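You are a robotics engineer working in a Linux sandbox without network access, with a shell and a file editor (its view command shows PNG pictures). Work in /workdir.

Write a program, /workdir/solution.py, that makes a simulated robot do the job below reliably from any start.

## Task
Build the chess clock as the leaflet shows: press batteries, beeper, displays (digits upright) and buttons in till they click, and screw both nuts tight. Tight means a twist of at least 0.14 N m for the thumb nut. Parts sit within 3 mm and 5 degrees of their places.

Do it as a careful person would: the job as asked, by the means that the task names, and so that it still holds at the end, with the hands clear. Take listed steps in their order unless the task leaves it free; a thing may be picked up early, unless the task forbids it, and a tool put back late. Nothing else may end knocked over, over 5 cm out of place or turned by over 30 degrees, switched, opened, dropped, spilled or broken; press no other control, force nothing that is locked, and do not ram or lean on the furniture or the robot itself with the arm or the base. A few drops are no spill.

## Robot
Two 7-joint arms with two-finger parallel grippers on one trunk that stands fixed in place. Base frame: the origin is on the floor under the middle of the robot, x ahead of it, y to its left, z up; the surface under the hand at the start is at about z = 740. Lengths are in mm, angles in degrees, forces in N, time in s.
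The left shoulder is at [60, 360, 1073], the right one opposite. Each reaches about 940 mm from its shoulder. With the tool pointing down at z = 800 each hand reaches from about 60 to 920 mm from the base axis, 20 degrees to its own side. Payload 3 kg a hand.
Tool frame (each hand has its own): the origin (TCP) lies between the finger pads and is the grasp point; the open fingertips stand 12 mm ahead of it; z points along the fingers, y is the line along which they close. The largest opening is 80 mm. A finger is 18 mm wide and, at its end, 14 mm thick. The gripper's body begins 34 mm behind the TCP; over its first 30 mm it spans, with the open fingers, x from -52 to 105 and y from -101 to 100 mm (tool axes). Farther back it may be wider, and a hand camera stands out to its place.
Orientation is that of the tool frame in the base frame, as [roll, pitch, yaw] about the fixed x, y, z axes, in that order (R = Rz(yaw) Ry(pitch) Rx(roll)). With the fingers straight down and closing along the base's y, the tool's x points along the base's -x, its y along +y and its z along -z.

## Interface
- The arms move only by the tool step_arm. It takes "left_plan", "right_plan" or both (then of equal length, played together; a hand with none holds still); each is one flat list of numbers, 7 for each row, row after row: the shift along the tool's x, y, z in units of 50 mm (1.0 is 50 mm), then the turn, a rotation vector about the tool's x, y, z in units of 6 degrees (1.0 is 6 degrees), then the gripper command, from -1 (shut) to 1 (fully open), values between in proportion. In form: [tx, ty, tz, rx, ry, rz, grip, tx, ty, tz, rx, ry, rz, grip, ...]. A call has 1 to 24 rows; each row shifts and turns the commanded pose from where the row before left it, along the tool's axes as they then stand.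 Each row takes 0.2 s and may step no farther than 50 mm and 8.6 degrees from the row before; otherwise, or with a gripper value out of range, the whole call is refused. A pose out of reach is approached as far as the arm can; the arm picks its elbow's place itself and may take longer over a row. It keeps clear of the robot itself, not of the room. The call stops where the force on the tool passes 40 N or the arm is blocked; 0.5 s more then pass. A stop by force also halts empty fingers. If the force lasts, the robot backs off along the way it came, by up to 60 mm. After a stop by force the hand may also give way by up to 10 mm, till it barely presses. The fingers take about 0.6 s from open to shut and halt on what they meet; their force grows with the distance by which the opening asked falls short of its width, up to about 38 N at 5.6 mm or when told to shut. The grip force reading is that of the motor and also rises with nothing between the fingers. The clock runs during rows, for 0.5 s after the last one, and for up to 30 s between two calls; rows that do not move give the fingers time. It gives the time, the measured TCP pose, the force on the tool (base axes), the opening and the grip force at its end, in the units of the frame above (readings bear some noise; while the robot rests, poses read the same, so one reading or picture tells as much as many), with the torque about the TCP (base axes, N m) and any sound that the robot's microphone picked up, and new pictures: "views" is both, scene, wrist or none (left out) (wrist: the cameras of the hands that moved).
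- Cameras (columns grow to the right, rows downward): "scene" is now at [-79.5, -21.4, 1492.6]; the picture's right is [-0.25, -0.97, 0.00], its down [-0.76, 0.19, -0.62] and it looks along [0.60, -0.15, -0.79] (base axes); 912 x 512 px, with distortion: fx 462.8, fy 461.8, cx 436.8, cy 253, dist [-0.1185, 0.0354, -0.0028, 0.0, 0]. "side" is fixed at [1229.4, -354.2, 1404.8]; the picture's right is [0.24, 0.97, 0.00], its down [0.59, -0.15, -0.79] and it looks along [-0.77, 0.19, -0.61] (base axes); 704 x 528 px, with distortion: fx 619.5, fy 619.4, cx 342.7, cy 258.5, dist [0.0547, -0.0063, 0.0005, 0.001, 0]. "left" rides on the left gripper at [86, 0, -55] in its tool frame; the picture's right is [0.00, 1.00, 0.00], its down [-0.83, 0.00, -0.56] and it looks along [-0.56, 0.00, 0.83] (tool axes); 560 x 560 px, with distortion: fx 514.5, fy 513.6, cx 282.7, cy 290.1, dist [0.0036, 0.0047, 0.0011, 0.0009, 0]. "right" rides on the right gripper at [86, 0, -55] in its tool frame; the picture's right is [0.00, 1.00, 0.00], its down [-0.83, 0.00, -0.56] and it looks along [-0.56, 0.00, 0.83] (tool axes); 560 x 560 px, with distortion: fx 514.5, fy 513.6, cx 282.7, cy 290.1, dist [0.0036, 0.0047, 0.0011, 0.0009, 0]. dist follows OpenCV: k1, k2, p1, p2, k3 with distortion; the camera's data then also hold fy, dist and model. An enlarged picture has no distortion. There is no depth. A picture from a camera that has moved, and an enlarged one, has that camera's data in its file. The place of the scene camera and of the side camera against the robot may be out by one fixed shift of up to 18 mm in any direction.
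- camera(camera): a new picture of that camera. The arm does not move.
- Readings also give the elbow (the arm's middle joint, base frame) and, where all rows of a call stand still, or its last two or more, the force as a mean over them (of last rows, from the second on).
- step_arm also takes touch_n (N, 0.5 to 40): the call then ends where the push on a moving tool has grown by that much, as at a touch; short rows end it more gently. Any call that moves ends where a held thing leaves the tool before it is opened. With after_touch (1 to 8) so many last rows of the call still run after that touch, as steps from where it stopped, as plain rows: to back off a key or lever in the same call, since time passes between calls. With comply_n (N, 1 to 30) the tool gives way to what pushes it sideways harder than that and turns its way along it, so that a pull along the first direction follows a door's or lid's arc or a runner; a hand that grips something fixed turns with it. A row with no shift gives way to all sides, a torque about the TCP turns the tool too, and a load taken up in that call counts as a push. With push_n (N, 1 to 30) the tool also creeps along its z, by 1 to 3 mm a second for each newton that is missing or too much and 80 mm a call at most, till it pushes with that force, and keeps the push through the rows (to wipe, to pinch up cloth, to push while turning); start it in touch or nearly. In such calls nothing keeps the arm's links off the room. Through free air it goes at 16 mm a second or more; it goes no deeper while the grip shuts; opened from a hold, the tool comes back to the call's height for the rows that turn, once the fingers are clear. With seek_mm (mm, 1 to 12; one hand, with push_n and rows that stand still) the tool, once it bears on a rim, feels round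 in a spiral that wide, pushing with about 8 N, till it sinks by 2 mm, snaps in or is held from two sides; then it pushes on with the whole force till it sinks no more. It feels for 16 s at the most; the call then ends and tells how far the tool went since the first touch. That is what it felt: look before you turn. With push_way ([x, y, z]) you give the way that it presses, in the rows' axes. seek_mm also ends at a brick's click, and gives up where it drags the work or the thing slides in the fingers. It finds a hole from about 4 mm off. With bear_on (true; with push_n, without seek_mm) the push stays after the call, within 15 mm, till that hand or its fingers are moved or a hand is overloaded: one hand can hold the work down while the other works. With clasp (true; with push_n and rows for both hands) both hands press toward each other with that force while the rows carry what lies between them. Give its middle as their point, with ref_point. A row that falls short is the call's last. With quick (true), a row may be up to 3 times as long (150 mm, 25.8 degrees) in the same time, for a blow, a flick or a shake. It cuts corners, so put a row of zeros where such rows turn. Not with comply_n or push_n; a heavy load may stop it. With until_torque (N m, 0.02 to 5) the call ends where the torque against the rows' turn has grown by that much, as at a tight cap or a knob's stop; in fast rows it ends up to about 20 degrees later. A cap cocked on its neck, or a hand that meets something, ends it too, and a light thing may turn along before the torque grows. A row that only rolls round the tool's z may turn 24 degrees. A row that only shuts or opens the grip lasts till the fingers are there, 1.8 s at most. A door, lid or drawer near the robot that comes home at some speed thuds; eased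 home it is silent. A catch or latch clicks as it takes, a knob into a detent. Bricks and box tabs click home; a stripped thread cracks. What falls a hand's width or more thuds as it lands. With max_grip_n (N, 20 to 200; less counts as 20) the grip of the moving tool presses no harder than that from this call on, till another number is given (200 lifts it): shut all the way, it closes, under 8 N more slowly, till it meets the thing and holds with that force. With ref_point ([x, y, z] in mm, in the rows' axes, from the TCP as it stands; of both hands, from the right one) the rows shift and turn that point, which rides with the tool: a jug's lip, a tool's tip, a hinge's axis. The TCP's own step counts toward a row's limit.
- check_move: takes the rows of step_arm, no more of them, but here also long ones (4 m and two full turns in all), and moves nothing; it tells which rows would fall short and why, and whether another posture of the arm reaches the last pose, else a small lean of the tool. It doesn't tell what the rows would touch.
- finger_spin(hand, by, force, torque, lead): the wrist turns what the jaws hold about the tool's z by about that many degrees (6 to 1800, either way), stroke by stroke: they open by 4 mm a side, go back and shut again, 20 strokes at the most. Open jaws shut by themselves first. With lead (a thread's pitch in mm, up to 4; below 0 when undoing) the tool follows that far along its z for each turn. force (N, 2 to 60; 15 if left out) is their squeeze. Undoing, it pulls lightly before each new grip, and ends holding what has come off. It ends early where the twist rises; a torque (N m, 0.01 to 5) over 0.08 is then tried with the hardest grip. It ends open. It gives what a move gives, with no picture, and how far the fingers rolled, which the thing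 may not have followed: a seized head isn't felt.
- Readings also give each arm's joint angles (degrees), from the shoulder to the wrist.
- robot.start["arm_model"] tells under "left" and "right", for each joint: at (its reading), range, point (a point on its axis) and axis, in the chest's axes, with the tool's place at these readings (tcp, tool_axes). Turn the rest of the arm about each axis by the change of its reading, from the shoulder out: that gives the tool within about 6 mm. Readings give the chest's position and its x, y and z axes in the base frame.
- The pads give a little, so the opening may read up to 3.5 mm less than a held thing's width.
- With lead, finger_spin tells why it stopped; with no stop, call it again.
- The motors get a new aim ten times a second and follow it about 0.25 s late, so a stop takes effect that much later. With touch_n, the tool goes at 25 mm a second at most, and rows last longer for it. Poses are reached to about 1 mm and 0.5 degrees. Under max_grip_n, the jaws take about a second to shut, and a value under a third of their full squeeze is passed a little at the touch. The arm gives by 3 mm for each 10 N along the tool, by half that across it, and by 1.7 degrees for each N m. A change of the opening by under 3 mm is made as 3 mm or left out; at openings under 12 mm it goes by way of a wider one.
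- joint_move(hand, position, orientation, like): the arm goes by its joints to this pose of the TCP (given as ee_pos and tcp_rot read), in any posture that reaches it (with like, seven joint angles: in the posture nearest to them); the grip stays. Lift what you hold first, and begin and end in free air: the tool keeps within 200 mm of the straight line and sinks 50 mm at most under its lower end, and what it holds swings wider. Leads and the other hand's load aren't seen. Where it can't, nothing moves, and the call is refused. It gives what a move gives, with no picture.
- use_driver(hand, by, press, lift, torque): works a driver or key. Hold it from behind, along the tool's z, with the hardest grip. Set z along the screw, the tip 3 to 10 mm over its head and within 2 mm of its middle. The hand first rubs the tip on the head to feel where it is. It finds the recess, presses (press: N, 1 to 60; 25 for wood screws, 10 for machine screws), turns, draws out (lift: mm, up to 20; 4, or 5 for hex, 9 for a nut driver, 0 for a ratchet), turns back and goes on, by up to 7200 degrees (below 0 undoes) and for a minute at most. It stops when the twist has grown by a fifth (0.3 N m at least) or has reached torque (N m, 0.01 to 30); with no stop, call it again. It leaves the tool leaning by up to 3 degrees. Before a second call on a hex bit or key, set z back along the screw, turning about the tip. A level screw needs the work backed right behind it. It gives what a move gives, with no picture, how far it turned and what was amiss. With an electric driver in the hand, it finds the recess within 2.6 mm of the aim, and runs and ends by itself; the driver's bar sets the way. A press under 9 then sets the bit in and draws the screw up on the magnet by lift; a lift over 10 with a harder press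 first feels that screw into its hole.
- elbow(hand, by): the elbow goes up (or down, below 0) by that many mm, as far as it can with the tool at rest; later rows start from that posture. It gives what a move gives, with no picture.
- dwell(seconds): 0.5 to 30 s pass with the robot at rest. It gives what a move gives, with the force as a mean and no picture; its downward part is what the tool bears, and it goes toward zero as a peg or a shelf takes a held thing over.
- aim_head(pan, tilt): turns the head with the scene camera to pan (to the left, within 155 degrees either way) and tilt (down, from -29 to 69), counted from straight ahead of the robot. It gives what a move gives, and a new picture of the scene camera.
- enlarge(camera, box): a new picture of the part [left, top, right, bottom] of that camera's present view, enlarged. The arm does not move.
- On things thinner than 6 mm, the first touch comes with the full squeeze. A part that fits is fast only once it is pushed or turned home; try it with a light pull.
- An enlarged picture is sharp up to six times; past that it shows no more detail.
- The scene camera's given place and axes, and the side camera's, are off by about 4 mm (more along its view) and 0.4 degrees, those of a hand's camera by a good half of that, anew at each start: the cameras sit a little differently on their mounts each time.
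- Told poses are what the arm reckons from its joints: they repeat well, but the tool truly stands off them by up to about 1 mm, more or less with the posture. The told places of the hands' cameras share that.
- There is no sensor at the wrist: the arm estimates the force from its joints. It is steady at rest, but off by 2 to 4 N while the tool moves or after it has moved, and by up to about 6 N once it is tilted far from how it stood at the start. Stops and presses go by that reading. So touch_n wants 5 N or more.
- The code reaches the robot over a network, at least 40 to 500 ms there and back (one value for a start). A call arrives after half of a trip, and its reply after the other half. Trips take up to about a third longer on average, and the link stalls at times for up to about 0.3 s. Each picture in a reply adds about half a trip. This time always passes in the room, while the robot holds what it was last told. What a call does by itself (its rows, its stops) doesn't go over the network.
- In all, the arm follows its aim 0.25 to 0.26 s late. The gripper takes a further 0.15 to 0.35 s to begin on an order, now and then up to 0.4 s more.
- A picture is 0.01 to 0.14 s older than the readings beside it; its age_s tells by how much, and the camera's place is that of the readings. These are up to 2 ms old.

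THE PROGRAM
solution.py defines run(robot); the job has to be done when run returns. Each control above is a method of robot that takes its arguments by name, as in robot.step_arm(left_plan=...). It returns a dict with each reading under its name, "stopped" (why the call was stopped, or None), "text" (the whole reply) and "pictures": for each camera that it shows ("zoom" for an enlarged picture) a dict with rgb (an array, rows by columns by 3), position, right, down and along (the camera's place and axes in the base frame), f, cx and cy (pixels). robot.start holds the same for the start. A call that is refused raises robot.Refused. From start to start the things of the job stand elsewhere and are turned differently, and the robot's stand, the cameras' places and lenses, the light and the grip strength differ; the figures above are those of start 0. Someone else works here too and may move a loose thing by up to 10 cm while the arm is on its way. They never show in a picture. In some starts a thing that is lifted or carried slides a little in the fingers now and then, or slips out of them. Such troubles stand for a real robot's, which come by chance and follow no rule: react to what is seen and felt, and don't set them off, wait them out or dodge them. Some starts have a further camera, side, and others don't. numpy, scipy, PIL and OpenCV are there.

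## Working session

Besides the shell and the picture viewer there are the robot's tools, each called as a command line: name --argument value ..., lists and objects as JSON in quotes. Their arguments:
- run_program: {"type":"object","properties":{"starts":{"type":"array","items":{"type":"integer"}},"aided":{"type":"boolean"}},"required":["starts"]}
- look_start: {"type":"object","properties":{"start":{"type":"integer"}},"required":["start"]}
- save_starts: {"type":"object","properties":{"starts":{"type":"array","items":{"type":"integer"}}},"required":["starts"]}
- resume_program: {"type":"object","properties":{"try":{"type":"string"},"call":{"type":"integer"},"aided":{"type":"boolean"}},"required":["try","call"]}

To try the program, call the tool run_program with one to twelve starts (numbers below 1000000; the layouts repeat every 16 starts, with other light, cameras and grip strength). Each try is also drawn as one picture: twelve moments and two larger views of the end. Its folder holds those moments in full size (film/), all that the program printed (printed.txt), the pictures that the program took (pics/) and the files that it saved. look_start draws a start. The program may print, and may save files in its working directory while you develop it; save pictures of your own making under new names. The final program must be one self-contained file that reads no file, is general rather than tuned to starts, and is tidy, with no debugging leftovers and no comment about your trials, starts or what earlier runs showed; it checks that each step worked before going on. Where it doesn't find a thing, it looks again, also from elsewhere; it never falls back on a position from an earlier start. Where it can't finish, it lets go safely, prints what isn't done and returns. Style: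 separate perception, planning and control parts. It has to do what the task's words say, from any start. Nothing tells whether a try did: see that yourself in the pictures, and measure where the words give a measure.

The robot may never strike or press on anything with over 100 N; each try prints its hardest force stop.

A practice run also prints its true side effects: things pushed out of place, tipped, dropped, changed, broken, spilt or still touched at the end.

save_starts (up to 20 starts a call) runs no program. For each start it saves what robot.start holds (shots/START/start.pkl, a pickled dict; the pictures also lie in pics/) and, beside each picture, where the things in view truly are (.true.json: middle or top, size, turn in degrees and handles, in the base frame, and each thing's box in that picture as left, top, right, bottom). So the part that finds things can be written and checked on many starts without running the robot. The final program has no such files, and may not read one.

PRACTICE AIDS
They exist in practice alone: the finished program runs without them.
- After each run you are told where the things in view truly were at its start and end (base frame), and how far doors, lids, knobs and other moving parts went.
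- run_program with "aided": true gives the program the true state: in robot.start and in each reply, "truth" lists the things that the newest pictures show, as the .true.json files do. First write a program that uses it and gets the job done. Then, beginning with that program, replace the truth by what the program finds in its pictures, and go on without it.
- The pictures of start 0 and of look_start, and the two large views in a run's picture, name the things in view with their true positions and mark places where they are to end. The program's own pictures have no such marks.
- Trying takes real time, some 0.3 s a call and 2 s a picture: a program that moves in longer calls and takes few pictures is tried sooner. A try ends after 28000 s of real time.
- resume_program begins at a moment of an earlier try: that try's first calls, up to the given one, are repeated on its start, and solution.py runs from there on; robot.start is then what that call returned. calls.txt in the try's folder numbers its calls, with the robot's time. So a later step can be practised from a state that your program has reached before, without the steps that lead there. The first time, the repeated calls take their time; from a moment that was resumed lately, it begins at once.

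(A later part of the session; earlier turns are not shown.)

```bash
cd /workdir; cat src/25_parts.py src/26_kinds.py src/27_slots.py
```

```text
def case_shape():
    """Origin under the middle; x to the clock's right, y to its back."""
    shape = Shape("red", 2.5)
    shape.box(0, 0, 170, 100, 0, 6)
    shape.rect(0, 0, 170, 100, 26)
    shape.rect(0, 0, 164.2, 94.2, 26)
    shape.uprights(0, 0, 170, 100, 2, 26)
    shape.ring(0, -14, 9.8, 9.2)
    shape.ring(0, -14, 8.3, 9.2)
    for side in (-1, 1):
        shape.box(0, side * 48.5, 170, 3, 0, 26)
        shape.box(side * 83.5, 0, 3, 100, 0, 26)
        shape.lathe(side * 73, -32, [(5, 6), (5, 23)], [1])
        shape.lathe(side * 73, -32, [(2.5, 23), (2.5, 47.5), (1.5, 49)], [], "any")
        shape.block(side * 54, 34, 5.8, 9.6, 6, 24)
        shape.box(0, 34 + side * 8.1, 11.8, 4.3, 6, 27.8)
        for x in (20, 73):
            shape.block(side * x, 12, 5.7, 5.7, 6, 23)
        for x in (13.7, 66.3):
            shape.block(side * x, -14, 1.6, 10, 6, 20, "any")
        for x in (23, 57):
            shape.box(side * x, -14, 5.7, 20, 6, 7, "black")
            for y in (-23.2, -4.8):
                shape.block(side * x, y, 5.7, 2.8, 6, 15.6, "black")
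        for y in (25.9, 42.1):
            shape.block(side * 4.2, y, 3.4, 4.3, 27.8, 34)
    return shape


def cover_shape():
    shape = Shape("red", 2.5)
    shape.block(0, 0, 170, 100, 0, 15)
    shape.box(0, 34, 128, 24, 15, 28)
    shape.box(0, 34, 140, 12, 15, 28)
    for z in (15, 28):
        shape.rect(0, 34, 140, 23.8, z, 7)
    for side, colour in ((-1, "white"), (1, "black")):
        shape.patch(side * 42, -2, 60.4, 26.4, 15, "other")
        shape.patch(side * 30, 34, 14, 14, 28, colour)
        shape.spot(side * 50, 34, 4.6, 28, "other")
        for x, radius in ((13, 7.45), (39, 7.45), (73, 3)):
            shape.spot(side * x, -32, radius, 15, "other")
    return shape


def board_shape():
    shape = Shape("green", 2.0)
    shape.box(0, 0, 160, 60, 0, 2)
    shape.rect(0, 0, 160, 60, 2, 3)
    shape.block(0, 12, 16, 24, 2, 14, "black")
    for side in (-1, 1):
        shape.spot(side * 73, -18, 3, 2, "other")
        shape.patch(side * 42, 12, 44, 6, 2, "brass")
        for x in (13, 39):
            shape.lathe(side * x, -18, [(2.3, 2), (2.3, 8), (1.6, 9)], [2], "any")
        for end in (-1, 1):
            shape.block(side * 42 + end * 30.3, 12, 2, 28.6, 2, 5, "black")
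            for y in (-1.3, 25.3):
                shape.block(side * 42 + end * 20.3, y, 18, 2, 2, 5, "black")
    return shape


def display_shape():
    """Its marks lie on strokes of "5:00" where the face would be blank if it were upside down."""
    shape = Shape("glass", 1.5)
    shape.block(0, 0, 57.8, 23.8, 0, 14, "black")
    shape.patch(0, 0, 55.2, 21.2, 14, "glass")
    shape.box(0, 0, 40, 15, 14, 14.1, "any")
    for x, y in ((6.6, 1.8), (17.6, 2.0), (10.8, -3.0), (-14.0, 1.2)):
        shape.marks.append(([x, y, 14.2], [-x, -y, 14.2]))
    return shape


def battery_shape():
    shape = Shape("orange", 1.2)
    shape.lathe(0, 0, [(7.25, -21.5), (7.25, 21.5)], [0, 1])
    shape.lathe(0, 0, [(7.2, -25), (7.2, -21.5)], [0], "any")
    shape.lathe(0, 0, [(7.2, 21.5), (7.2, 25)], [1], "any")
    return shape


def beeper_shape():
    shape = Shape("black", 1.0)
    shape.lathe(0, 0, [(8, 0), (8, 14.3), (7.4, 15)], [0, 1, 2])
    shape.spot(0, 0, 1.6, 15, "any")
    return shape


def button_shape():
    """The hole is at the lower end."""
    shape = Shape("cream", 0.8)
    shape.lathe(0, 0, [(6.1, 0), (6.5, 0.4), (6.5, 20.2), (5.3, 22)], [0, 2, 3])
    shape.spot(0, 0, 3.45, 0, "any")
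    for angle in range(0, 360, 60):
        shape.marks.append((level(angle) - 0.2 * Z_AXIS, 4.8 * level(angle) - 0.2 * Z_AXIS))
    return shape


def nut_shape():
    shape = Shape("brass", 1.0)
    shape.lathe(0, 0, [(5.8, 0), (5.8, 4), (9.85, 4), (9.85, 14)], [0, 2, 3])
    for z in (0, 14):
        shape.spot(0, 0, 2.8, z, "any")
    return shape


def plunger_shape(colour):
    shape = Shape(colour, 1.0)
    shape.lathe(0, 0, [(4, 0), (4, 25)], [], "any")
    shape.lathe(0, 0, [(11, 25), (11, 35), (9, 37)], [0, 1, 2])
    return shape


def rocker_shape():
    """Origin in the middle of the axle, which runs along y."""
    shape = Shape("white", 2.0)
    shape.block(0, 0, 119.6, 9.5, -5, 5)
    shape.box(0, 0, 3, 20, -1.5, 1.5, "any")
    return shape


def square_tray_shape():
    shape = Shape("wood", 4.0)
    shape.block(0, 0, 220, 210, 0, 8)
    for x in (-57, 57):
        shape.block(x, 63, 7.5, 48, 8, 17)
    for x in (-58, 39):
        shape.block(x, 1, 40, 14, 8, 12)
    for x, y in itertools.product((-68, 9), (-39.3, -58)):
        shape.block(x, y, 30, 3, 8, 12)
    return shape


def long_tray_shape():
    shape = Shape("wood", 4.0)
    shape.block(0, 0, 270, 150, 0, 8)
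    for x in (-100, -20):
        shape.block(x, 38, 6, 20, 8, 15)
    for x in (53, 108):
        shape.lathe(x, 38, [(8, 8), (8, 18)], [1])
        shape.spot(x, 38, 4.5, 18, "any")
    return shape


def leaflet_shape():
    """The printed plate, with its origin at the middle of its foot."""
    shape = Shape("white", 8.0)
    shape.box(0, 151, 423, 302, -3, 0)
    shape.rect(0, 151, 423, 302, 0)
    shape.box(0, 150, 380, 250, 0, 0.1, "any")
    return shape


FINGERTIP = 12.0


@functools.cache
def fingers_shape(opening):
    """The two fingers in the tool frame."""
    shape = Shape("black", 2.5)
    for side in (-1, 1):
        for width, inner, outer, low, high in ((18, 0, 14, -6, FINGERTIP), (20, 5, 20, -15, -6), (22, 7, 25, -34, -15)):
            shape.block(0, side * (opening + inner + outer) / 2, width, outer - inner, low, high)
    return shape


@functools.cache
def hand_shape(opening):
    """The fingers with the gripper's body, its camera and the wrist."""
    shape = Shape("black", 10.0)
    shape.include(fingers_shape(opening), Pose())
    shape.block(0, 0, 46, 202, -44, -34)
    shape.block(0, 0, 62, 202, -112, -44)
    shape.block(-40, 0, 24, 40, -86, -45)
    shape.block(93, 0, 32, 30, -88, -52)
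    shape.block(55, 0, 60, 12, -102, -70)
    shape.block(0, 0, 96, 184, -150, -112)
    shape.lathe(0, 0, [(65, -270), (65, -150)], [0, 1])
    return shape


TABLE_Z = 740.0
TRAY_HEIGHT = 8.0


class Kind:
    """A sort of thing: its shape, how many there are, and how it comes to rest."""

    def __init__(self, name, shape, count=1, rests=None, round_=False, sway=0.2):
        self.name, self.shape, self.count = name, shape, count
        self.round = round_                 # the same at every turn about its z
        self.sway = sway                    # how far it may be tilted on a tray's ridges
        self.rests = rests or [Pose()]      # on a level surface at z = 0; the first is the usual
        low, high = shape.bounds
        self.middle, self.span = (low + high) / 2, float(np.linalg.norm(high - low))


def on_side(height, tip=90.0):
    """A round thing that lies with its origin at that height."""
    return Pose([0, 0, height], turn([0, tip, 0]))


CASE = Kind("case", case_shape())
COVER = Kind("cover", cover_shape(), sway=1.0)
BOARD = Kind("board", board_shape(), sway=8.0)
ROCKER = Kind("rocker bar", rocker_shape(), rests=[Pose([0, 0, 12]), Pose([0, 0, 5])], sway=0.5)
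DISPLAY = Kind("display", display_shape(), 2, sway=8.0)
BATTERY = Kind("battery", battery_shape(), 2, [on_side(7.25)], True, 6.0)
NUT = Kind("nut", nut_shape(), 2, [Pose(), on_side(9.85), on_side(14, 180)], True)
BUTTON = Kind("button", button_shape(), 4, [on_side(6.5), Pose(), on_side(22, 180)], True, 1.0)
WHITE_PLUNGER = Kind("white plunger", plunger_shape("white"), 1, [Pose(), on_side(3.8, 74), on_side(37, 180)], True)
BLACK_PLUNGER = Kind("black plunger", plunger_shape("black"), 1, WHITE_PLUNGER.rests, True)
BEEPER = Kind("beeper", beeper_shape(), 1, [Pose(), on_side(8)], True)
SQUARE_TRAY = Kind("square tray", square_tray_shape())
LONG_TRAY = Kind("long tray", long_tray_shape())
LEAFLET = Kind("leaflet", leaflet_shape(), rests=[Pose([0, 0, 3], turn([60, 0, 0]))])

TRAYS = [SQUARE_TRAY, LONG_TRAY]
PARTS = [COVER, BOARD, ROCKER, DISPLAY, BATTERY, NUT, WHITE_PLUNGER, BUTTON, BLACK_PLUNGER, BEEPER]


class Slot:
    """A part's place in the case's frame."""

    def __init__(self, name, kind, place, entry, base, rot=None):
        self.name, self.kind, self.pose = name, kind, Pose(place, rot)
        self.entry = entry                  # how far above its place it first meets a guide
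        self.base = base                    # the kind of part that bears those guides

    @property
    def variants(self):
        """The poses in this place that come to the same."""
        upright = self.kind.round and self.pose.tilt < 1
        step = 15 if upright else 180 if self.kind in (BATTERY, ROCKER) else 360
        return [Pose(self.pose.p, turn([0, 0, yaw]) @ self.pose.R) for yaw in range(0, 360, step)]


SIDES = (("left", -1), ("right", 1))
SLOTS = [
    Slot("beeper", BEEPER, [0, -14, 6], 4, CASE),
    *(Slot(f"{name} battery", BATTERY, [side * 40, -14, 14], 14, CASE, turn([0, 90, 0])) for name, side in SIDES),
    Slot("board", BOARD, [0, -14, 23], 26, CASE),
    *(Slot(f"{name} display", DISPLAY, [side * 42, -2, 25], 4, BOARD) for name, side in SIDES),
    *(Slot(f"button {number}", BUTTON, [x, -32, 25], 7, BOARD) for number, x in enumerate((-39, -13, 13, 39), 1)),
    Slot("rocker bar", ROCKER, [0, 34, 29.8], 10, CASE),
    Slot("cover", COVER, [0, 0, 26], 23, CASE),
    *(Slot(f"{name} nut", NUT, [side * 73, -32, 41], 8, CASE) for name, side in SIDES),
    Slot("white plunger", WHITE_PLUNGER, [-50, 34, 35], 19, COVER),
    Slot("black plunger", BLACK_PLUNGER, [50, 34, 35], 19, COVER),
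]
```

```bash
cd /workdir; cat src/28_palette.py src/30_view.py
```

```text
# ======================================================================================
# Perception: colours, pictures, and the finding and fitting of shapes in them
# ======================================================================================

# Shades of each colour, as tints (see below) relative to the table's: weight, middle, spread.
SHADES = [
    ("table", 0.77, (0.004, -0.002, -0.04), (0.019, 0.016, 0.21)),
    ("table", 0.23, (0.009, -0.009, -0.35), (0.024, 0.018, 0.36)),
    ("wood", 0.44, (0.342, -0.456, 0.09), (0.020, 0.027, 0.18)),
    ("wood", 0.39, (0.311, -0.396, 0.08), (0.018, 0.029, 0.27)),
    ("wood", 0.17, (0.360, -0.489, -0.72), (0.040, 0.074, 0.44)),
    ("red", 0.28, (0.643, -0.110, -0.41), (0.166, 0.020, 0.29)),
    ("red", 0.40, (1.053, -0.092, -0.64), (0.107, 0.020, 0.21)),
    ("red", 0.33, (1.107, -0.038, -1.49), (0.379, 0.058, 0.39)),
    ("green", 0.20, (-0.224, -0.383, -0.25), (0.122, 0.078, 0.28)),
    ("green", 0.35, (-0.656, -0.614, -0.71), (0.102, 0.048, 0.19)),
    ("green", 0.44, (-0.904, -0.694, -0.89), (0.053, 0.026, 0.18)),
    ("glass", 0.46, (0.109, -0.259, 0.27), (0.016, 0.029, 0.18)),
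    ("glass", 0.54, (0.098, -0.279, 0.12), (0.016, 0.018, 0.23)),
    ("black", 0.45, (0.167, -0.111, -0.90), (0.028, 0.024, 0.30)),
    ("black", 0.21, (0.262, -0.268, -1.37), (0.127, 0.118, 0.37)),
    ("black", 0.33, (0.016, -0.002, -1.57), (0.048, 0.037, 0.30)),
    ("orange", 0.38, (0.555, -0.871, -0.16), (0.037, 0.191, 0.29)),
    ("orange", 0.62, (0.623, -1.532, -0.56), (0.023, 0.243, 0.29)),
    ("brass", 0.49, (0.415, -1.109, -0.35), (0.024, 0.100, 0.31)),
    ("brass", 0.27, (0.240, -0.904, -0.87), (0.034, 0.162, 0.19)),
    ("brass", 0.24, (0.449, -1.316, -1.03), (0.059, 0.120, 0.30)),
    ("cream", 0.47, (0.209, -0.257, 0.38), (0.015, 0.020, 0.22)),
    ("cream", 0.36, (0.210, -0.266, 0.22), (0.017, 0.021, 0.25)),
    ("cream", 0.18, (0.165, -0.214, -0.39), (0.053, 0.063, 0.27)),
    ("white", 0.65, (0.181, -0.162, 0.45), (0.016, 0.016, 0.22)),
    ("white", 0.17, (0.206, -0.183, -0.21), (0.078, 0.061, 0.27)),
    ("white", 0.18, (0.297, -0.340, -0.37), (0.019, 0.030, 0.17)),
]
COLOURS = list(dict.fromkeys(name for name, *_ in SHADES))


def tints(rgb):
    """Red against green, blue against green, and brightness, all as logarithms."""
    log = np.log(np.asarray(rgb, np.float32) + 6)
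    return np.stack([log[..., 0] - log[..., 1], log[..., 2] - log[..., 1], log.mean(-1)], -1)


class Palette:
    """Tells colours apart for one camera, whose cast it takes from the blue table."""

    MIDDLES = np.array([middle for _, _, middle, _ in SHADES], np.float32)
    SPREADS = np.array([spread for *_, spread in SHADES], np.float32)
    MEMBERS = np.array([[weight * (name == colour) for colour in COLOURS] for name, weight, *_ in SHADES], np.float32)

    def __init__(self, rgb):
        pixels = tints(cv2.blur(rgb, (5, 5))[::3, ::3]).reshape(-1, 3)
        pixels = pixels[pixels[:, 2] > np.percentile(pixels[:, 2], 90) - 0.9]
        blueness = pixels[:, 1] - pixels[:, 0]
        self.cast = np.median(pixels[np.abs(blueness - np.percentile(blueness, 90)) < 0.03], axis=0)
        for _ in range(3):
            near = np.linalg.norm(pixels[:, :2] - self.cast[:2], axis=1) < 0.05
            self.cast = np.median(pixels[near], axis=0)

    def shares(self, rgb):
        """For each pixel, how likely each of COLOURS is."""
        tint = (tints(rgb) - self.cast).reshape(-1, 3)
        sharp = self.SPREADS ** -2
        square = tint ** 2 @ sharp.T - 2 * tint @ (self.MIDDLES * sharp).T + (self.MIDDLES ** 2 * sharp).sum(1)
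        density = (1 + square / 7) ** -5 / self.SPREADS.prod(1) @ self.MEMBERS
        return (density / (density.sum(1, keepdims=True) + 0.3)).reshape(*np.shape(rgb)[:-1], -1)


def colour_weights(names, own):
    """Turns colour names into weights on COLOURS; the ground round a part is 'not its own'."""
    weights = (np.asarray(names)[..., None] == np.array(COLOURS)).astype(np.float32)
    weights[np.isin(names, ("", "other")), COLOURS.index(own)] = -1
    return weights


class View:
    """An undistorted picture with its camera; correction is the camera's error on its mount."""

    def __init__(self, picture, correction=None, palette=None):
        self.focal = np.array([picture["f"], picture.get("fy", picture["f"])], float)
        self.centre = np.array([picture["cx"], picture["cy"]], float)
        self.rgb = np.ascontiguousarray(picture["rgb"])
        if "dist" in picture:
            matrix = np.diag([*self.focal, 1.0])
            matrix[:2, 2] = self.centre
            self.rgb = cv2.undistort(self.rgb, matrix, np.array(picture["dist"], float))
        self.size = np.array(self.rgb.shape[1::-1])
        self.told = camera_pose(picture)
        self.camera = self.told @ (correction or Pose())
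        self.smooth = cv2.GaussianBlur(self.rgb.astype(np.float32), (0, 0), 0.8)
        self.palette = palette or Palette(self.rgb)
        self.screens = []                   # (shape, pose) of things that hide parts of the view

    def screened(self, screens):
        """The same view with more things in the way."""
        view = copy.copy(self)
        view.screens = self.screens + screens
        return view

    def project(self, points):
        local = self.camera.inverse()(points)
        return local[..., :2] / np.maximum(local[..., 2:], 1e-3) * self.focal + self.centre

    def rays(self, pixels):
        """Directions through the pixels, each one unit deep."""
        flat = (np.asarray(pixels, float) - self.centre) / self.focal
        return np.concatenate([flat, np.ones_like(flat[..., :1])], -1) @ self.camera.R.T

    def at_height(self, pixels, z):
        rays = self.rays(pixels)
        return self.camera.p + rays * ((z - self.camera.p[2]) / rays[..., 2:])

    def depth(self, points):
        return (np.asarray(points, float) - self.camera.p) @ self.camera.R[:, 2]

    def scale(self, point):
        """Pixels per mm at that point."""
        return float(self.focal[0] / max(self.depth(point), 1.0))

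    def contains(self, pixels, margin=0.0):
        return ((pixels >= margin) & (pixels <= self.size - 1 - margin)).all(-1)

    def hidden(self, points, skin=-0.6):
        covered = np.zeros(len(points), bool)
        for shape, pose in self.screens:
            inverse = pose.inverse()
            covered |= shape.hides(inverse(self.camera.p), inverse(points), skin)
        return covered

    def shows(self, points):
        points = np.atleast_2d(points)
        return self.contains(self.project(points)) & ~self.hidden(points)

    def expected_colours(self, shape, pose, pixels):
        """The colours that the shape would give these pixels."""
        names = shape.colours_along(pose.inverse()(self.camera.p), self.rays(pixels.reshape(-1, 2)) @ pose.R)
        return names.reshape(pixels.shape[:-1])

    def colours(self, pixels):
        return self.palette.shares(sample(self.smooth, pixels))


def camera_pose(picture):
    axes = np.array([picture["right"], picture["down"], picture["along"]], float).T
    left, _, right = np.linalg.svd(axes)
    return Pose(picture["position"], left @ right)


def stitched(pictures):
    """One picture from enlarged parts of the same view."""
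    focal = float(np.median([picture["f"] for picture in pictures]))
    spans = [np.array([[0, 0], np.array(picture["rgb"].shape[1::-1]) - 1]) - [picture["cx"], picture["cy"]]
             for picture in pictures]
    corners = np.vstack([span * focal / picture["f"] for span, picture in zip(spans, pictures)])
    centre, size = -corners.min(0), np.ptp(corners, axis=0).astype(int)
    rgb = np.zeros((size[1], size[0], 3), np.uint8)
    for picture in pictures:
        gain = focal / picture["f"]
        shift = centre - gain * np.array([picture["cx"], picture["cy"]])
        cv2.warpAffine(np.ascontiguousarray(picture["rgb"]), np.c_[gain * np.eye(2), shift], size.tolist(),
                       rgb, cv2.INTER_LINEAR, cv2.BORDER_TRANSPARENT)
    return {**pictures[0], "rgb": rgb, "f": focal, "cx": centre[0], "cy": centre[1]}


def sample(image, pixels):
    """Bilinear values of an image at a two-dimensional array of pixel places."""
    pixels = pixels.astype(np.float32)
    return cv2.remap(image, pixels[..., 0], pixels[..., 1], cv2.INTER_LINEAR,
                     borderMode=cv2.BORDER_REPLICATE)


def pixel_grid(low, high, step):
    return np.stack(np.meshgrid(np.arange(low[0], high[0], step), np.arange(low[1], high[1], step)), -1)


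class Edges:
    """The edge points of a shape that a view shows, and where the picture has their edges."""

    def __init__(self, view, shape, pose):
        self.view, self.shape, self.pose = view, shape, pose
        self.scale = view.scale(pose.p)
        eye = pose.inverse()(view.camera.p)
        points, tangents, curves = shape.edges(eye)
        pixels = view.project(pose(points))
        along = view.project(pose(points + 0.1 * tangents)) - pixels
        keep = view.contains(pixels, 4) & (np.linalg.norm(along, axis=1) > 0.025 * self.scale)
        keep[keep] = ~shape.hides(eye, points[keep]) & ~view.hidden(pose(points[keep]))
        self.points, self.curves, self.pixels = points[keep], curves[keep], pixels[keep]
        self.normals = unit(along[keep]) @ np.array([[0.0, 1.0], [-1.0, 0.0]])
        self.found = np.zeros(len(self.points))
        self.weights = np.zeros(len(self.points))

    def __len__(self):
        return len(self.points)

    def _profiles(self, offsets, breadth):
        sideways = self.normals[:, ::-1] * [1, -1]
        line = self.pixels[:, None] + offsets[None, :, None] * self.normals[:, None]
        return sum(sample(self.view.smooth, line + shift * sideways[:, None])
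                   for shift in (-breadth, 0, breadth)) / 3

    def match_colour(self, reach):
        """Finds along each normal, within reach (mm), where the colours change as they should."""
        sides = [self.view.expected_colours(self.shape, self.pose, self.pixels + step * self.scale * self.normals)
                 for step in (-0.7, 0.7)]
        before, after = (np.maximum(colour_weights(names, self.shape.colour), 0) for names in sides)
        pitch = max(0.6, reach * self.scale / 14)
        depth = max(3, int(round(1.2 * self.scale / pitch)))
        count = int(np.ceil(reach * self.scale / pitch)) + depth
        offsets = (np.arange(2 * count) - count + 0.5) * pitch
        profile = np.einsum("pok,pk->po", self.view.palette.shares(self._profiles(offsets, 1.0)), before - after)
        sums = np.pad(np.cumsum(profile, 1), ((0, 0), (1, 0)))
        drop = (2 * sums[:, depth:-depth] - sums[:, :-2 * depth] - sums[:, 2 * depth:]) / depth
        places = np.arange(depth - count, count - depth + 1) * pitch
        best = (drop * np.exp(-0.7 * (places / (reach * self.scale)) ** 2)).argmax(1)
        self.found = places[best]
        self.weights = np.clip((drop[np.arange(len(best)), best] - 0.2) / 0.3, 0, 1)

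    def match_contrast(self, reach):
        """Finds along each normal, within reach (mm), the clearest step in the picture."""
        reach = max(1.5, reach * self.scale)
        pitch = max(0.5, reach / 12)
        count = int(np.ceil(reach / pitch)) + 3
        offsets = np.arange(-count, count + 1) * pitch
        profile = self._profiles(offsets, 1.5)
        slope = np.linalg.norm(profile[:, 4:] - profile[:, :-4], axis=2)
        middle, places = slope[:, 1:-1], offsets[3:-3]
        peak = (middle >= slope[:, :-2]) & (middle > slope[:, 2:])
        best = (peak * np.sqrt(middle) * np.exp(-(places / reach) ** 2)).argmax(1)
        rows = np.arange(len(best))
        before, top, after = slope[rows, best], slope[rows, best + 1], slope[rows, best + 2]
        bend = np.minimum(before - 2 * top + after, -1e-6)
        self.found = places[best] + pitch * np.clip((before - after) / (2 * bend), -0.5, 0.5)
        self.weights = peak[rows, best] * np.clip((top - 4.0) / 14.0, 0, 1)

    def misses(self, pose):
        """How far, in pixels, the edges at this pose lie from those found."""
        return ((self.view.project(pose(self.points)) - self.pixels) * self.normals).sum(1) - self.found

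    def slopes(self, pose):
        """Change of the misses with a nudge of the pose."""
        view, world = self.view, pose(self.points)
        local = view.camera.inverse()(world)
        scaled = self.normals * view.focal / local[:, 2:]
        gradient = np.c_[scaled, -(scaled * local[:, :2]).sum(1) / local[:, 2]] @ view.camera.R.T
        return np.c_[gradient, np.radians(np.cross(world - pose.p, gradient))]

    def trust(self, misses, reach):
        """Least-squares weights that pass over stray matches; the wider the search, the less."""
        noise = max(0.6, 0.4 * reach * self.scale)
        return self.weights / (1 + (misses / noise) ** 2) ** 2 / (2 * noise) ** 2


def matched_edges(views, shape, pose, by_colour, reach):
    """For each view that shows the shape, its edges with their matches."""
    edges = [seen for seen in (Edges(view, shape, pose) for view in views) if len(seen)]
    for seen in edges:
        (seen.match_colour if by_colour else seen.match_contrast)(reach)
    return edges


ROUGH_STAGES = [(True, 6.0), (True, 3.5), (True, 2.0), (True, 1.2)]
FINE_STAGES = [(False, 1.0), (False, 0.7), (False, 0.45), (False, 0.35)]


def fit(views, shape, pose, spread, stages=ROUGH_STAGES + FINE_STAGES, prior=None):
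    """The pose at which the shape's edges meet the pictures'; spread is the doubt about prior."""
    prior, firmness = prior or pose, np.diag(np.asarray(spread, float) ** -2)
    for by_colour, reach in stages:
        edges = matched_edges(views, shape, pose, by_colour, reach)
        for _ in range(3):
            matrix, pull = firmness.copy(), firmness @ prior.offset_from(pose)
            for seen in edges:
                misses, slopes = seen.misses(pose), seen.slopes(pose)
                weighted = slopes.T * seen.trust(misses, reach)
                matrix += weighted @ slopes
                pull -= weighted @ misses
            pose = pose.nudged(np.linalg.solve(matrix, pull))
    return pose


def edge_support(views, shape, pose):
    """The share of the shape's visible edges that the pictures bear out."""
    shares = [seen.weights * np.exp(-(seen.found / max(1.2, 0.4 * seen.scale)) ** 2)
              for seen in matched_edges(views, shape, pose, False, 0.8)]
    return float(np.concatenate(shares).mean()) if shares else 0.0
```

```bash
cd /workdir; cat src/32_search.py src/34_calibrate.py src/36_world.py
```

```text
class Sighting:
    """A pose of a kind of thing, and how well a view bears it out (1 is perfect)."""

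    def __init__(self, kind, pose, score):
        self.kind, self.pose, self.score = kind, pose, score

    @property
    def centre(self):
        return self.pose(self.kind.middle)


class Stencil:
    """The colours that a shape gives a coarse grid of pixels, with a rim of ground round it."""

    CELLS = 40

    def __init__(self, view, kind, pose):
        centre = pose(kind.middle)
        self.step = view.scale(centre) * kind.span / self.CELLS
        self.origin = view.project(centre)
        corners = (view.project(pose(kind.shape.corners)) - self.origin) / self.step
        self.low = np.floor(corners.min(0).clip(-self.CELLS)).astype(int) - 3
        self.cells = pixel_grid(self.low, corners.max(0).clip(None, self.CELLS) + 4, 1)
        self.pixels = self.origin + self.step * self.cells
        names = view.expected_colours(kind.shape, pose, self.pixels)
        near = cv2.dilate((names != "").astype(np.uint8), np.ones((5, 5), np.uint8)) > 0
        self.weights = colour_weights(names, kind.shape.colour) * near[..., None]
        groups = [(names == name) & near for name in np.unique(names) if name != "any"]
        whole = sum(np.sqrt(group.sum()) for group in groups if (self.weights[group] > 0).any())
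        for group in groups:
            own = (self.weights[group] > 0).any()
            self.weights[group] /= np.sqrt(group.sum()) * whole if own else 1.6 * max(group.sum(), 20)


def visible_colours(view, pixels, depth):
    """Colour shares at the pixels, and which of the pixels show things at that depth at all."""
    points = view.camera.p + depth * view.rays(pixels.reshape(-1, 2))
    free = view.contains(pixels) & ~view.hidden(points).reshape(pixels.shape[:-1])
    return view.colours(pixels), free


def colour_support(view, kind, pose):
    """How well the colours in the picture agree with the shape at that pose."""
    stencil = Stencil(view, kind, pose)
    shares, free = visible_colours(view, stencil.pixels, view.depth(pose(kind.middle)))
    seen = np.maximum(stencil.weights[free], 0).sum()
    return float((stencil.weights * shares)[free].sum() / max(seen, 0.4))


def mark_support(view, shape, pose):
    """From -1 to 1: whether the shape's dark marks are there, if the view can show them."""
    contrasts = []
    for pair in shape.marks:
        pair = np.array(pair, float)
        if view.shows(pose(pair)).all() and not shape.hides(pose.inverse()(view.camera.p), pair, 0).any():
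            dark, light = tints(sample(view.smooth, view.project(pose(pair))[None]))[0, :, 2]
            contrasts.append(np.clip((light - dark) / 0.2 - 1, -1, 1))
    return float(np.mean(contrasts)) if contrasts else 0.0


def judge(view, kind, pose):
    score = (colour_support(view, kind, pose) + edge_support([view], kind.shape, pose)) / 2
    return Sighting(kind, pose, score + 0.1 * mark_support(view, kind.shape, pose))


def rest_poses(kind, rest, yaws):
    if kind.round and rest.tilt % 180 < 1:
        yaws = [0]
    return [flat_pose([0, 0, 0], yaw) @ rest for yaw in yaws]


def stencil_matches(view, kind, pixel, floor, reach, poses):
    """For each resting pose, its best place within reach (mm) of a pixel, with its score."""
    matches, seen = [], {}
    for pose in poses:
        middle = pose(kind.middle)
        level_z = floor + middle[2]
        centre = view.at_height(pixel, level_z)
        stencil = Stencil(view, kind, pose.shifted(centre - middle))
        shift = int(reach * Stencil.CELLS / kind.span) + 1
        edge = Stencil.CELLS + 5 + shift
        if round(level_z) not in seen:
            pixels = pixel + stencil.step * pixel_grid([-edge] * 2, [edge + 1] * 2, 1)
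            shares, free = visible_colours(view, pixels, view.depth(centre))
            seen[round(level_z)] = np.where(free[..., None], shares, np.float32(0.3))
        left, top = stencil.low + edge - shift
        rows, columns = np.array(stencil.weights.shape[:2]) + 2 * shift
        window = seen[round(level_z)][top:top + rows, left:left + columns]
        scores = sum(cv2.matchTemplate(np.ascontiguousarray(window[..., index]),
                                       np.ascontiguousarray(stencil.weights[..., index]), cv2.TM_CCORR)
                     for index in np.flatnonzero(stencil.weights.any((0, 1))))
        _, score, _, cell = cv2.minMaxLoc(scores)
        found = view.at_height(pixel + stencil.step * (np.array(cell) - shift), level_z)
        matches.append((score, pose.shifted(found - middle)))
    return matches


def resting_spread(kind):
    return [10, 10, 0.4 + kind.sway * kind.span / 200, kind.sway, kind.sway, 15]


def stages_for(kind):
    """Matching stages that begin with a reach to suit the kind's size."""
    wide = [(True, kind.span * share) for share in (0.06, 0.04) if kind.span * share > 6]
    return wide + [stage for stage in ROUGH_STAGES if stage[1] < kind.span / 7] + FINE_STAGES[:3]


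def best_near(view, kind, pixel, floor, reach, yaws=range(0, 360, 12)):
    """The best sighting of a kind within reach (mm) of a pixel, resting on that floor."""
    rivals = []
    for rest in kind.rests:
        matches = stencil_matches(view, kind, pixel, floor, reach, rest_poses(kind, rest, yaws))
        score, pose = max(matches, key=lambda match: match[0])
        rivals.append((score, pose, rest))
        turned = [match for match in matches if abs(wrap(turn_of(match[1].R @ pose.R.T)[2])) > 150]
        if turned and kind is not BATTERY and kind is not ROCKER:
            rivals.append((*max(turned, key=lambda match: match[0]), rest))
    bar = max(0.2, max(rival[0] for rival in rivals) - 0.2)
    sightings = []
    for score, pose, rest in rivals:
        if score >= bar:
            pose = fit([view], kind.shape, pose, resting_spread(kind), stages_for(kind))
            sightings.append(judge(view, kind, pose))
            sightings[-1].score -= 0.0 if rest is kind.rests[0] else 0.03
    return max(sightings, key=lambda sighting: sighting.score, default=None)


class ColourMap:
    """A view's colours at a coarse pitch, with what is already accounted for struck out."""

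    def __init__(self, view, pitch):
        self.view = view
        self.step = pitch * view.scale(view.at_height(view.size / 2, TABLE_Z))
        self.pixels = pixel_grid([0, 0], view.size, self.step)
        self.shares = view.colours(self.pixels)
        self.open = np.ones(self.pixels.shape[:2], bool)

    def strike(self, shape, pose, grounds=(), margin=2):
        """Strikes out a thing, but for those of its colours on which another thing would show."""
        corners = self.view.project(pose(shape.corners))
        inside = np.ones_like(self.open)
        if self.view.depth(pose(shape.corners)).min() > 1:
            inside = ((self.pixels >= corners.min(0)) & (self.pixels <= corners.max(0))).all(-1)
        covered = np.zeros(self.open.shape, np.uint8)
        covered[inside] = ~np.isin(self.view.expected_colours(shape, pose, self.pixels[inside]), ("", *grounds))
        self.open &= cv2.dilate(covered, np.ones((2 * margin + 1,) * 2, np.uint8)) == 0

    def blobs(self, colours, least, solid=False):
        """Middle pixel and size (mm) of each patch of these colours with at least that area (mm2)."""
        share = sum(self.shares[..., COLOURS.index(colour)] for colour in colours)
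        mask = ((cv2.blur(share, (3, 3)) > 0.45) & self.open).astype(np.uint8)
        if solid:
            mask = cv2.morphologyEx(mask, cv2.MORPH_OPEN, np.ones((7, 7), np.uint8))
        _, _, stats, middles = cv2.connectedComponentsWithStats(mask)
        found = []
        for (*_, width, height, area), middle in zip(stats[1:], middles[1:]):
            pixel = middle * self.step
            pitch = self.step / self.view.scale(self.view.at_height(pixel, TABLE_Z))
            if area * pitch ** 2 >= least:
                found.append((pixel, max(width, height) * pitch))
        return found


def calibrate(views, targets, doubt):
    """A camera's error on its mount, known to doubt (mm), and the poses of what it sees.

    Each target is a shape, its rough pose and the spread of that pose.
    """
    spreads = [[doubt] * 3 + [0.4] * 3] + [[0.2] * 3 + [0.04] * 3] * len(views)
    spreads += [spread for _, _, spread in targets]
    firmness = np.array(spreads, float).ravel() ** -2
    state, first_target = np.zeros((len(spreads), 6)), 1 + len(views)
    start = views[0].told.inverse() @ views[0].camera

    def arrange():
        correction = start.nudged(state[0])
        for view, error in zip(views, state[1:]):
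            view.camera = view.told.nudged(error) @ correction
        return correction, [pose.nudged(step) for (_, pose, _), step in zip(targets, state[first_target:])]

    for by_colour, reach in ROUGH_STAGES + FINE_STAGES:
        matches = [(index, seen) for index, pose in enumerate(arrange()[1])
                   for seen in matched_edges(views, targets[index][0], pose, by_colour, reach)]
        for _ in range(3):
            poses = arrange()[1]
            matrix, pull = np.diag(firmness), -firmness * state.ravel()
            for index, seen in matches:
                misses, camera = seen.misses(poses[index]), seen.view.camera
                slopes = np.zeros((len(seen), *state.shape))
                slopes[:, first_target + index] = seen.slopes(poses[index])
                shift = -slopes[:, first_target + index, :3]
                swing = np.radians(np.cross(poses[index](seen.points) - camera.p, shift))
                slopes[:, 0] = np.c_[shift @ seen.view.told.R, swing @ seen.view.told.R]
                slopes[:, 1 + views.index(seen.view)] = np.c_[shift, swing]
                slopes = slopes.reshape(len(seen), -1)
                weighted = slopes.T * seen.trust(misses, reach)
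                matrix += weighted @ slopes
                pull -= weighted @ misses
            state += np.linalg.solve(matrix, pull).reshape(state.shape)
    return arrange()


class Thing:
    """Something on the table; doubt is how far (mm) its pose may be out."""

    def __init__(self, kind, pose, doubt=2.0):
        self.kind, self.pose, self.doubt = kind, pose, doubt

    @property
    def centre(self):
        return self.pose(self.kind.middle)

    @property
    def outline(self):
        return self.pose(self.kind.shape.corners)

    @property
    def screen(self):
        return self.kind.shape, self.pose

    def distance(self, points):
        return self.kind.shape.distance(self.pose.inverse()(np.atleast_2d(points)))


class World:
    """What is known of the table: its outline, the things on it and how far the clock is built."""

    LEAST_SCORE = 0.5

    def __init__(self):
        self.outline = None
        self.things = []
        self.clock = Thing(CASE, Pose())    # its kind grows with each part that goes in
        self.seated = {}                    # slot: the part's pose in the case's frame

    def of_kind(self, *kinds):
        return [thing for thing in self.things if thing.kind in kinds]

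    def others(self, *skipped):
        return [thing for thing in self.things if thing not in skipped]

    def still_loose(self, kind):
        return kind.count - sum(slot.kind is kind for slot in self.seated)

    def seat(self, slot, pose):
        """Takes a part into the clock's shape."""
        self.seated[slot] = pose
        shape = case_shape()
        for done, place in self.seated.items():
            shape.include(done.kind.shape, place)
        self.clock.kind = Kind("clock", shape)

    def inside_by(self, point):
        """How far within the table's edge a point lies."""
        return cv2.pointPolygonTest(self.outline, (float(point[0]), float(point[1])), True)

    def floor_under(self, point):
        probe = [point[0], point[1], TABLE_Z + TRAY_HEIGHT / 2]
        on_tray = any(tray.distance(probe)[0] < 0 for tray in self.of_kind(*TRAYS))
        return TABLE_Z + TRAY_HEIGHT * on_tray

    def find_table(self, view):
        colours = ColourMap(view, 3.0)
        blue = (colours.shares[..., COLOURS.index("table")] > 0.5).astype(np.uint8)
        _, labels, stats, _ = cv2.connectedComponentsWithStats(
            cv2.morphologyEx(blue, cv2.MORPH_OPEN, np.ones((3, 3), np.uint8)))
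        points = view.at_height(colours.pixels[labels == 1 + stats[1:, 4].argmax()], TABLE_Z)
        self.outline = cv2.convexHull(points[:, :2].astype(np.float32))[:, 0]

    def table_map(self, view, pitch, known=()):
        """A colour map of the table alone, without the view's screens and the known things."""
        colours = ColourMap(view, pitch)
        points = view.at_height(colours.pixels, TABLE_Z + 5)
        for a, b in zip(self.outline, np.roll(self.outline, -1, axis=0)):
            colours.open &= (points[..., :2] - a) @ [a[1] - b[1], b[0] - a[0]] >= 0
        for shape, pose in view.screens:
            colours.strike(shape, pose, margin=5)
        for thing in known:
            strike_thing(colours, thing)
        return colours

    def find_leaflet(self, view):
        blobs = self.table_map(view, 3.0).blobs(["white"], 12000)
        sightings = [best_near(view, LEAFLET, pixel, TABLE_Z, 220, range(-132, -47, 6)) for pixel, _ in blobs]
        return best_of(sightings, 1, 0.4)

    def find(self, colours, kind, count):
        """The best sightings of a kind among what the colour map leaves open."""
        sightings = []
        for pixel, size in colours.blobs([kind.shape.colour], 0.06 * kind.span ** 2 / (1 + 2 * (kind is ROCKER))):
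            floor = self.floor_under(colours.view.at_height(pixel, TABLE_Z + 15))
            reach = max(0.3 * kind.span, min(size / 2, kind.span) - 0.2 * kind.span)
            sightings.append(best_near(colours.view, kind, pixel, floor, reach))
        return best_of(sightings, count, self.LEAST_SCORE - 0.1 * (kind.span > 150))

    def survey(self, wide, close):
        """Finds everything anew in a wide and a close picture of the whole table."""
        self.find_table(wide)
        self.things = [Thing(LEAFLET, found.pose, 8.0) for found in self.find_leaflet(wide)]
        colours = self.table_map(close, 1.3, self.things)
        for kind in [*TRAYS, self.clock.kind, *PARTS]:
            for found in self.find(colours, kind, self.still_loose(kind)):
                thing = self.clock if kind is self.clock.kind else Thing(kind, found.pose)
                thing.pose, thing.doubt = found.pose, 2.0
                self.things.append(thing)
                strike_thing(colours, thing)

    def sight(self, view, thing, reach):
        """The thing's best sighting near where it is believed to be, if that is good enough."""
        kind = thing.kind
        rivals = [judge(view, kind, fit([view], kind.shape, thing.pose, resting_spread(kind), stages_for(kind)))]
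        if reach:
            floors = {self.floor_under(thing.centre + 12 * level(angle)) for angle in range(0, 360, 90)}
            rivals += [best_near(view, kind, view.project(thing.centre), floor, reach) for floor in floors]
        return next(iter(best_of(rivals, 1, self.LEAST_SCORE)), None)

    def measured(self, views, thing):
        """The thing's pose from several views: flat on its floor, unless they speak against it."""
        kind = thing.kind
        free = fit(views, kind.shape, thing.pose, [3, 3, 2, *[2 + kind.sway] * 2, 5], ROUGH_STAGES[3:] + FINE_STAGES)
        flat = fit(views, kind.shape, grounded(kind, free), [3, 3, 0.02, 0.02, 0.02, 5], ROUGH_STAGES[3:] + FINE_STAGES)
        return flat if edge_support(views, kind.shape, flat) > 0.93 * edge_support(views, kind.shape, free) else free

    def guided_frame(self, views, base):
        """The case's frame, shifted by as much as the part of that kind sits off its place."""
        slot = next((slot for slot in self.seated if slot.kind is base), None)
        if slot is None:
            return self.clock.pose
        views = [view.screened([(done.kind.shape, self.clock.pose @ pose) for done, pose in self.seated.items()
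                                if done is not slot] + [(CASE.shape, self.clock.pose)]) for view in views]
        pose = fit(views, base.shape, self.clock.pose @ self.seated[slot], [0.6, 0.6, 0.2, 0.1, 0.1, 0.4], FINE_STAGES)
        return pose @ slot.pose.inverse()

    def strangers(self, view, point, radius):
        """Whether something that is not accounted for shows near a point."""
        colours = self.table_map(view, 1.0)
        for thing in self.others(*self.of_kind(*TRAYS)):
            colours.strike(*thing.screen, margin=int(3 + 2 * thing.doubt))
        blobs = [blob for name in ("red", "green", "glass", "orange", "brass", "cream", "white")
                 for blob in colours.blobs([name], 90, solid=True)]
        return any(np.linalg.norm(view.at_height(pixel, point[2]) - point) < radius for pixel, _ in blobs)


def grounded(kind, pose):
    """The nearest pose in which a thing lies flat on the table or on a tray."""
    rest = min(kind.rests, key=lambda rest: abs(rest.tilt - pose.tilt) + abs(rest.p[2] + TABLE_Z - pose.p[2]) / 10)
    floor = TABLE_Z + TRAY_HEIGHT * (pose.p[2] - rest.p[2] > TABLE_Z + TRAY_HEIGHT / 2)
    axis = 2 if 1 < rest.tilt < 179 else 0
    return flat_pose([*pose.p[:2], floor], heading(pose.R[:, axis]) - heading(rest.R[:, axis])) @ rest


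def held_pose(view, kind, believed):
    """A thing's pose in the fingers, from a view in the tool frame."""
    firm = fit([view], kind.shape, believed, [0.5, 0.3, 0.3, 0.3, 0.7, 0.3], FINE_STAGES)
    loose = fit([view], kind.shape, believed, [4, 0.3, 4, 0.3, 8, 0.3], stages_for(kind))
    return firm


def strike_thing(colours, thing):
    if thing.kind is LEAFLET:
        colours.strike(*thing.screen, margin=6)
    else:
        colours.strike(*thing.screen, ("wood", "red", "green") if thing.kind.span > 150 else ())


def best_of(sightings, count, least):
    """The best so many of the sightings that are good enough and lie apart."""
    kept = []
    for sighting in sorted(filter(None, sightings), key=lambda sighting: -sighting.score):
        apart = all(np.linalg.norm(sighting.centre - other.centre) > 11 for other in kept)
        if sighting.score >= least and apart:
            kept.append(sighting)
    return kept[:count]
```

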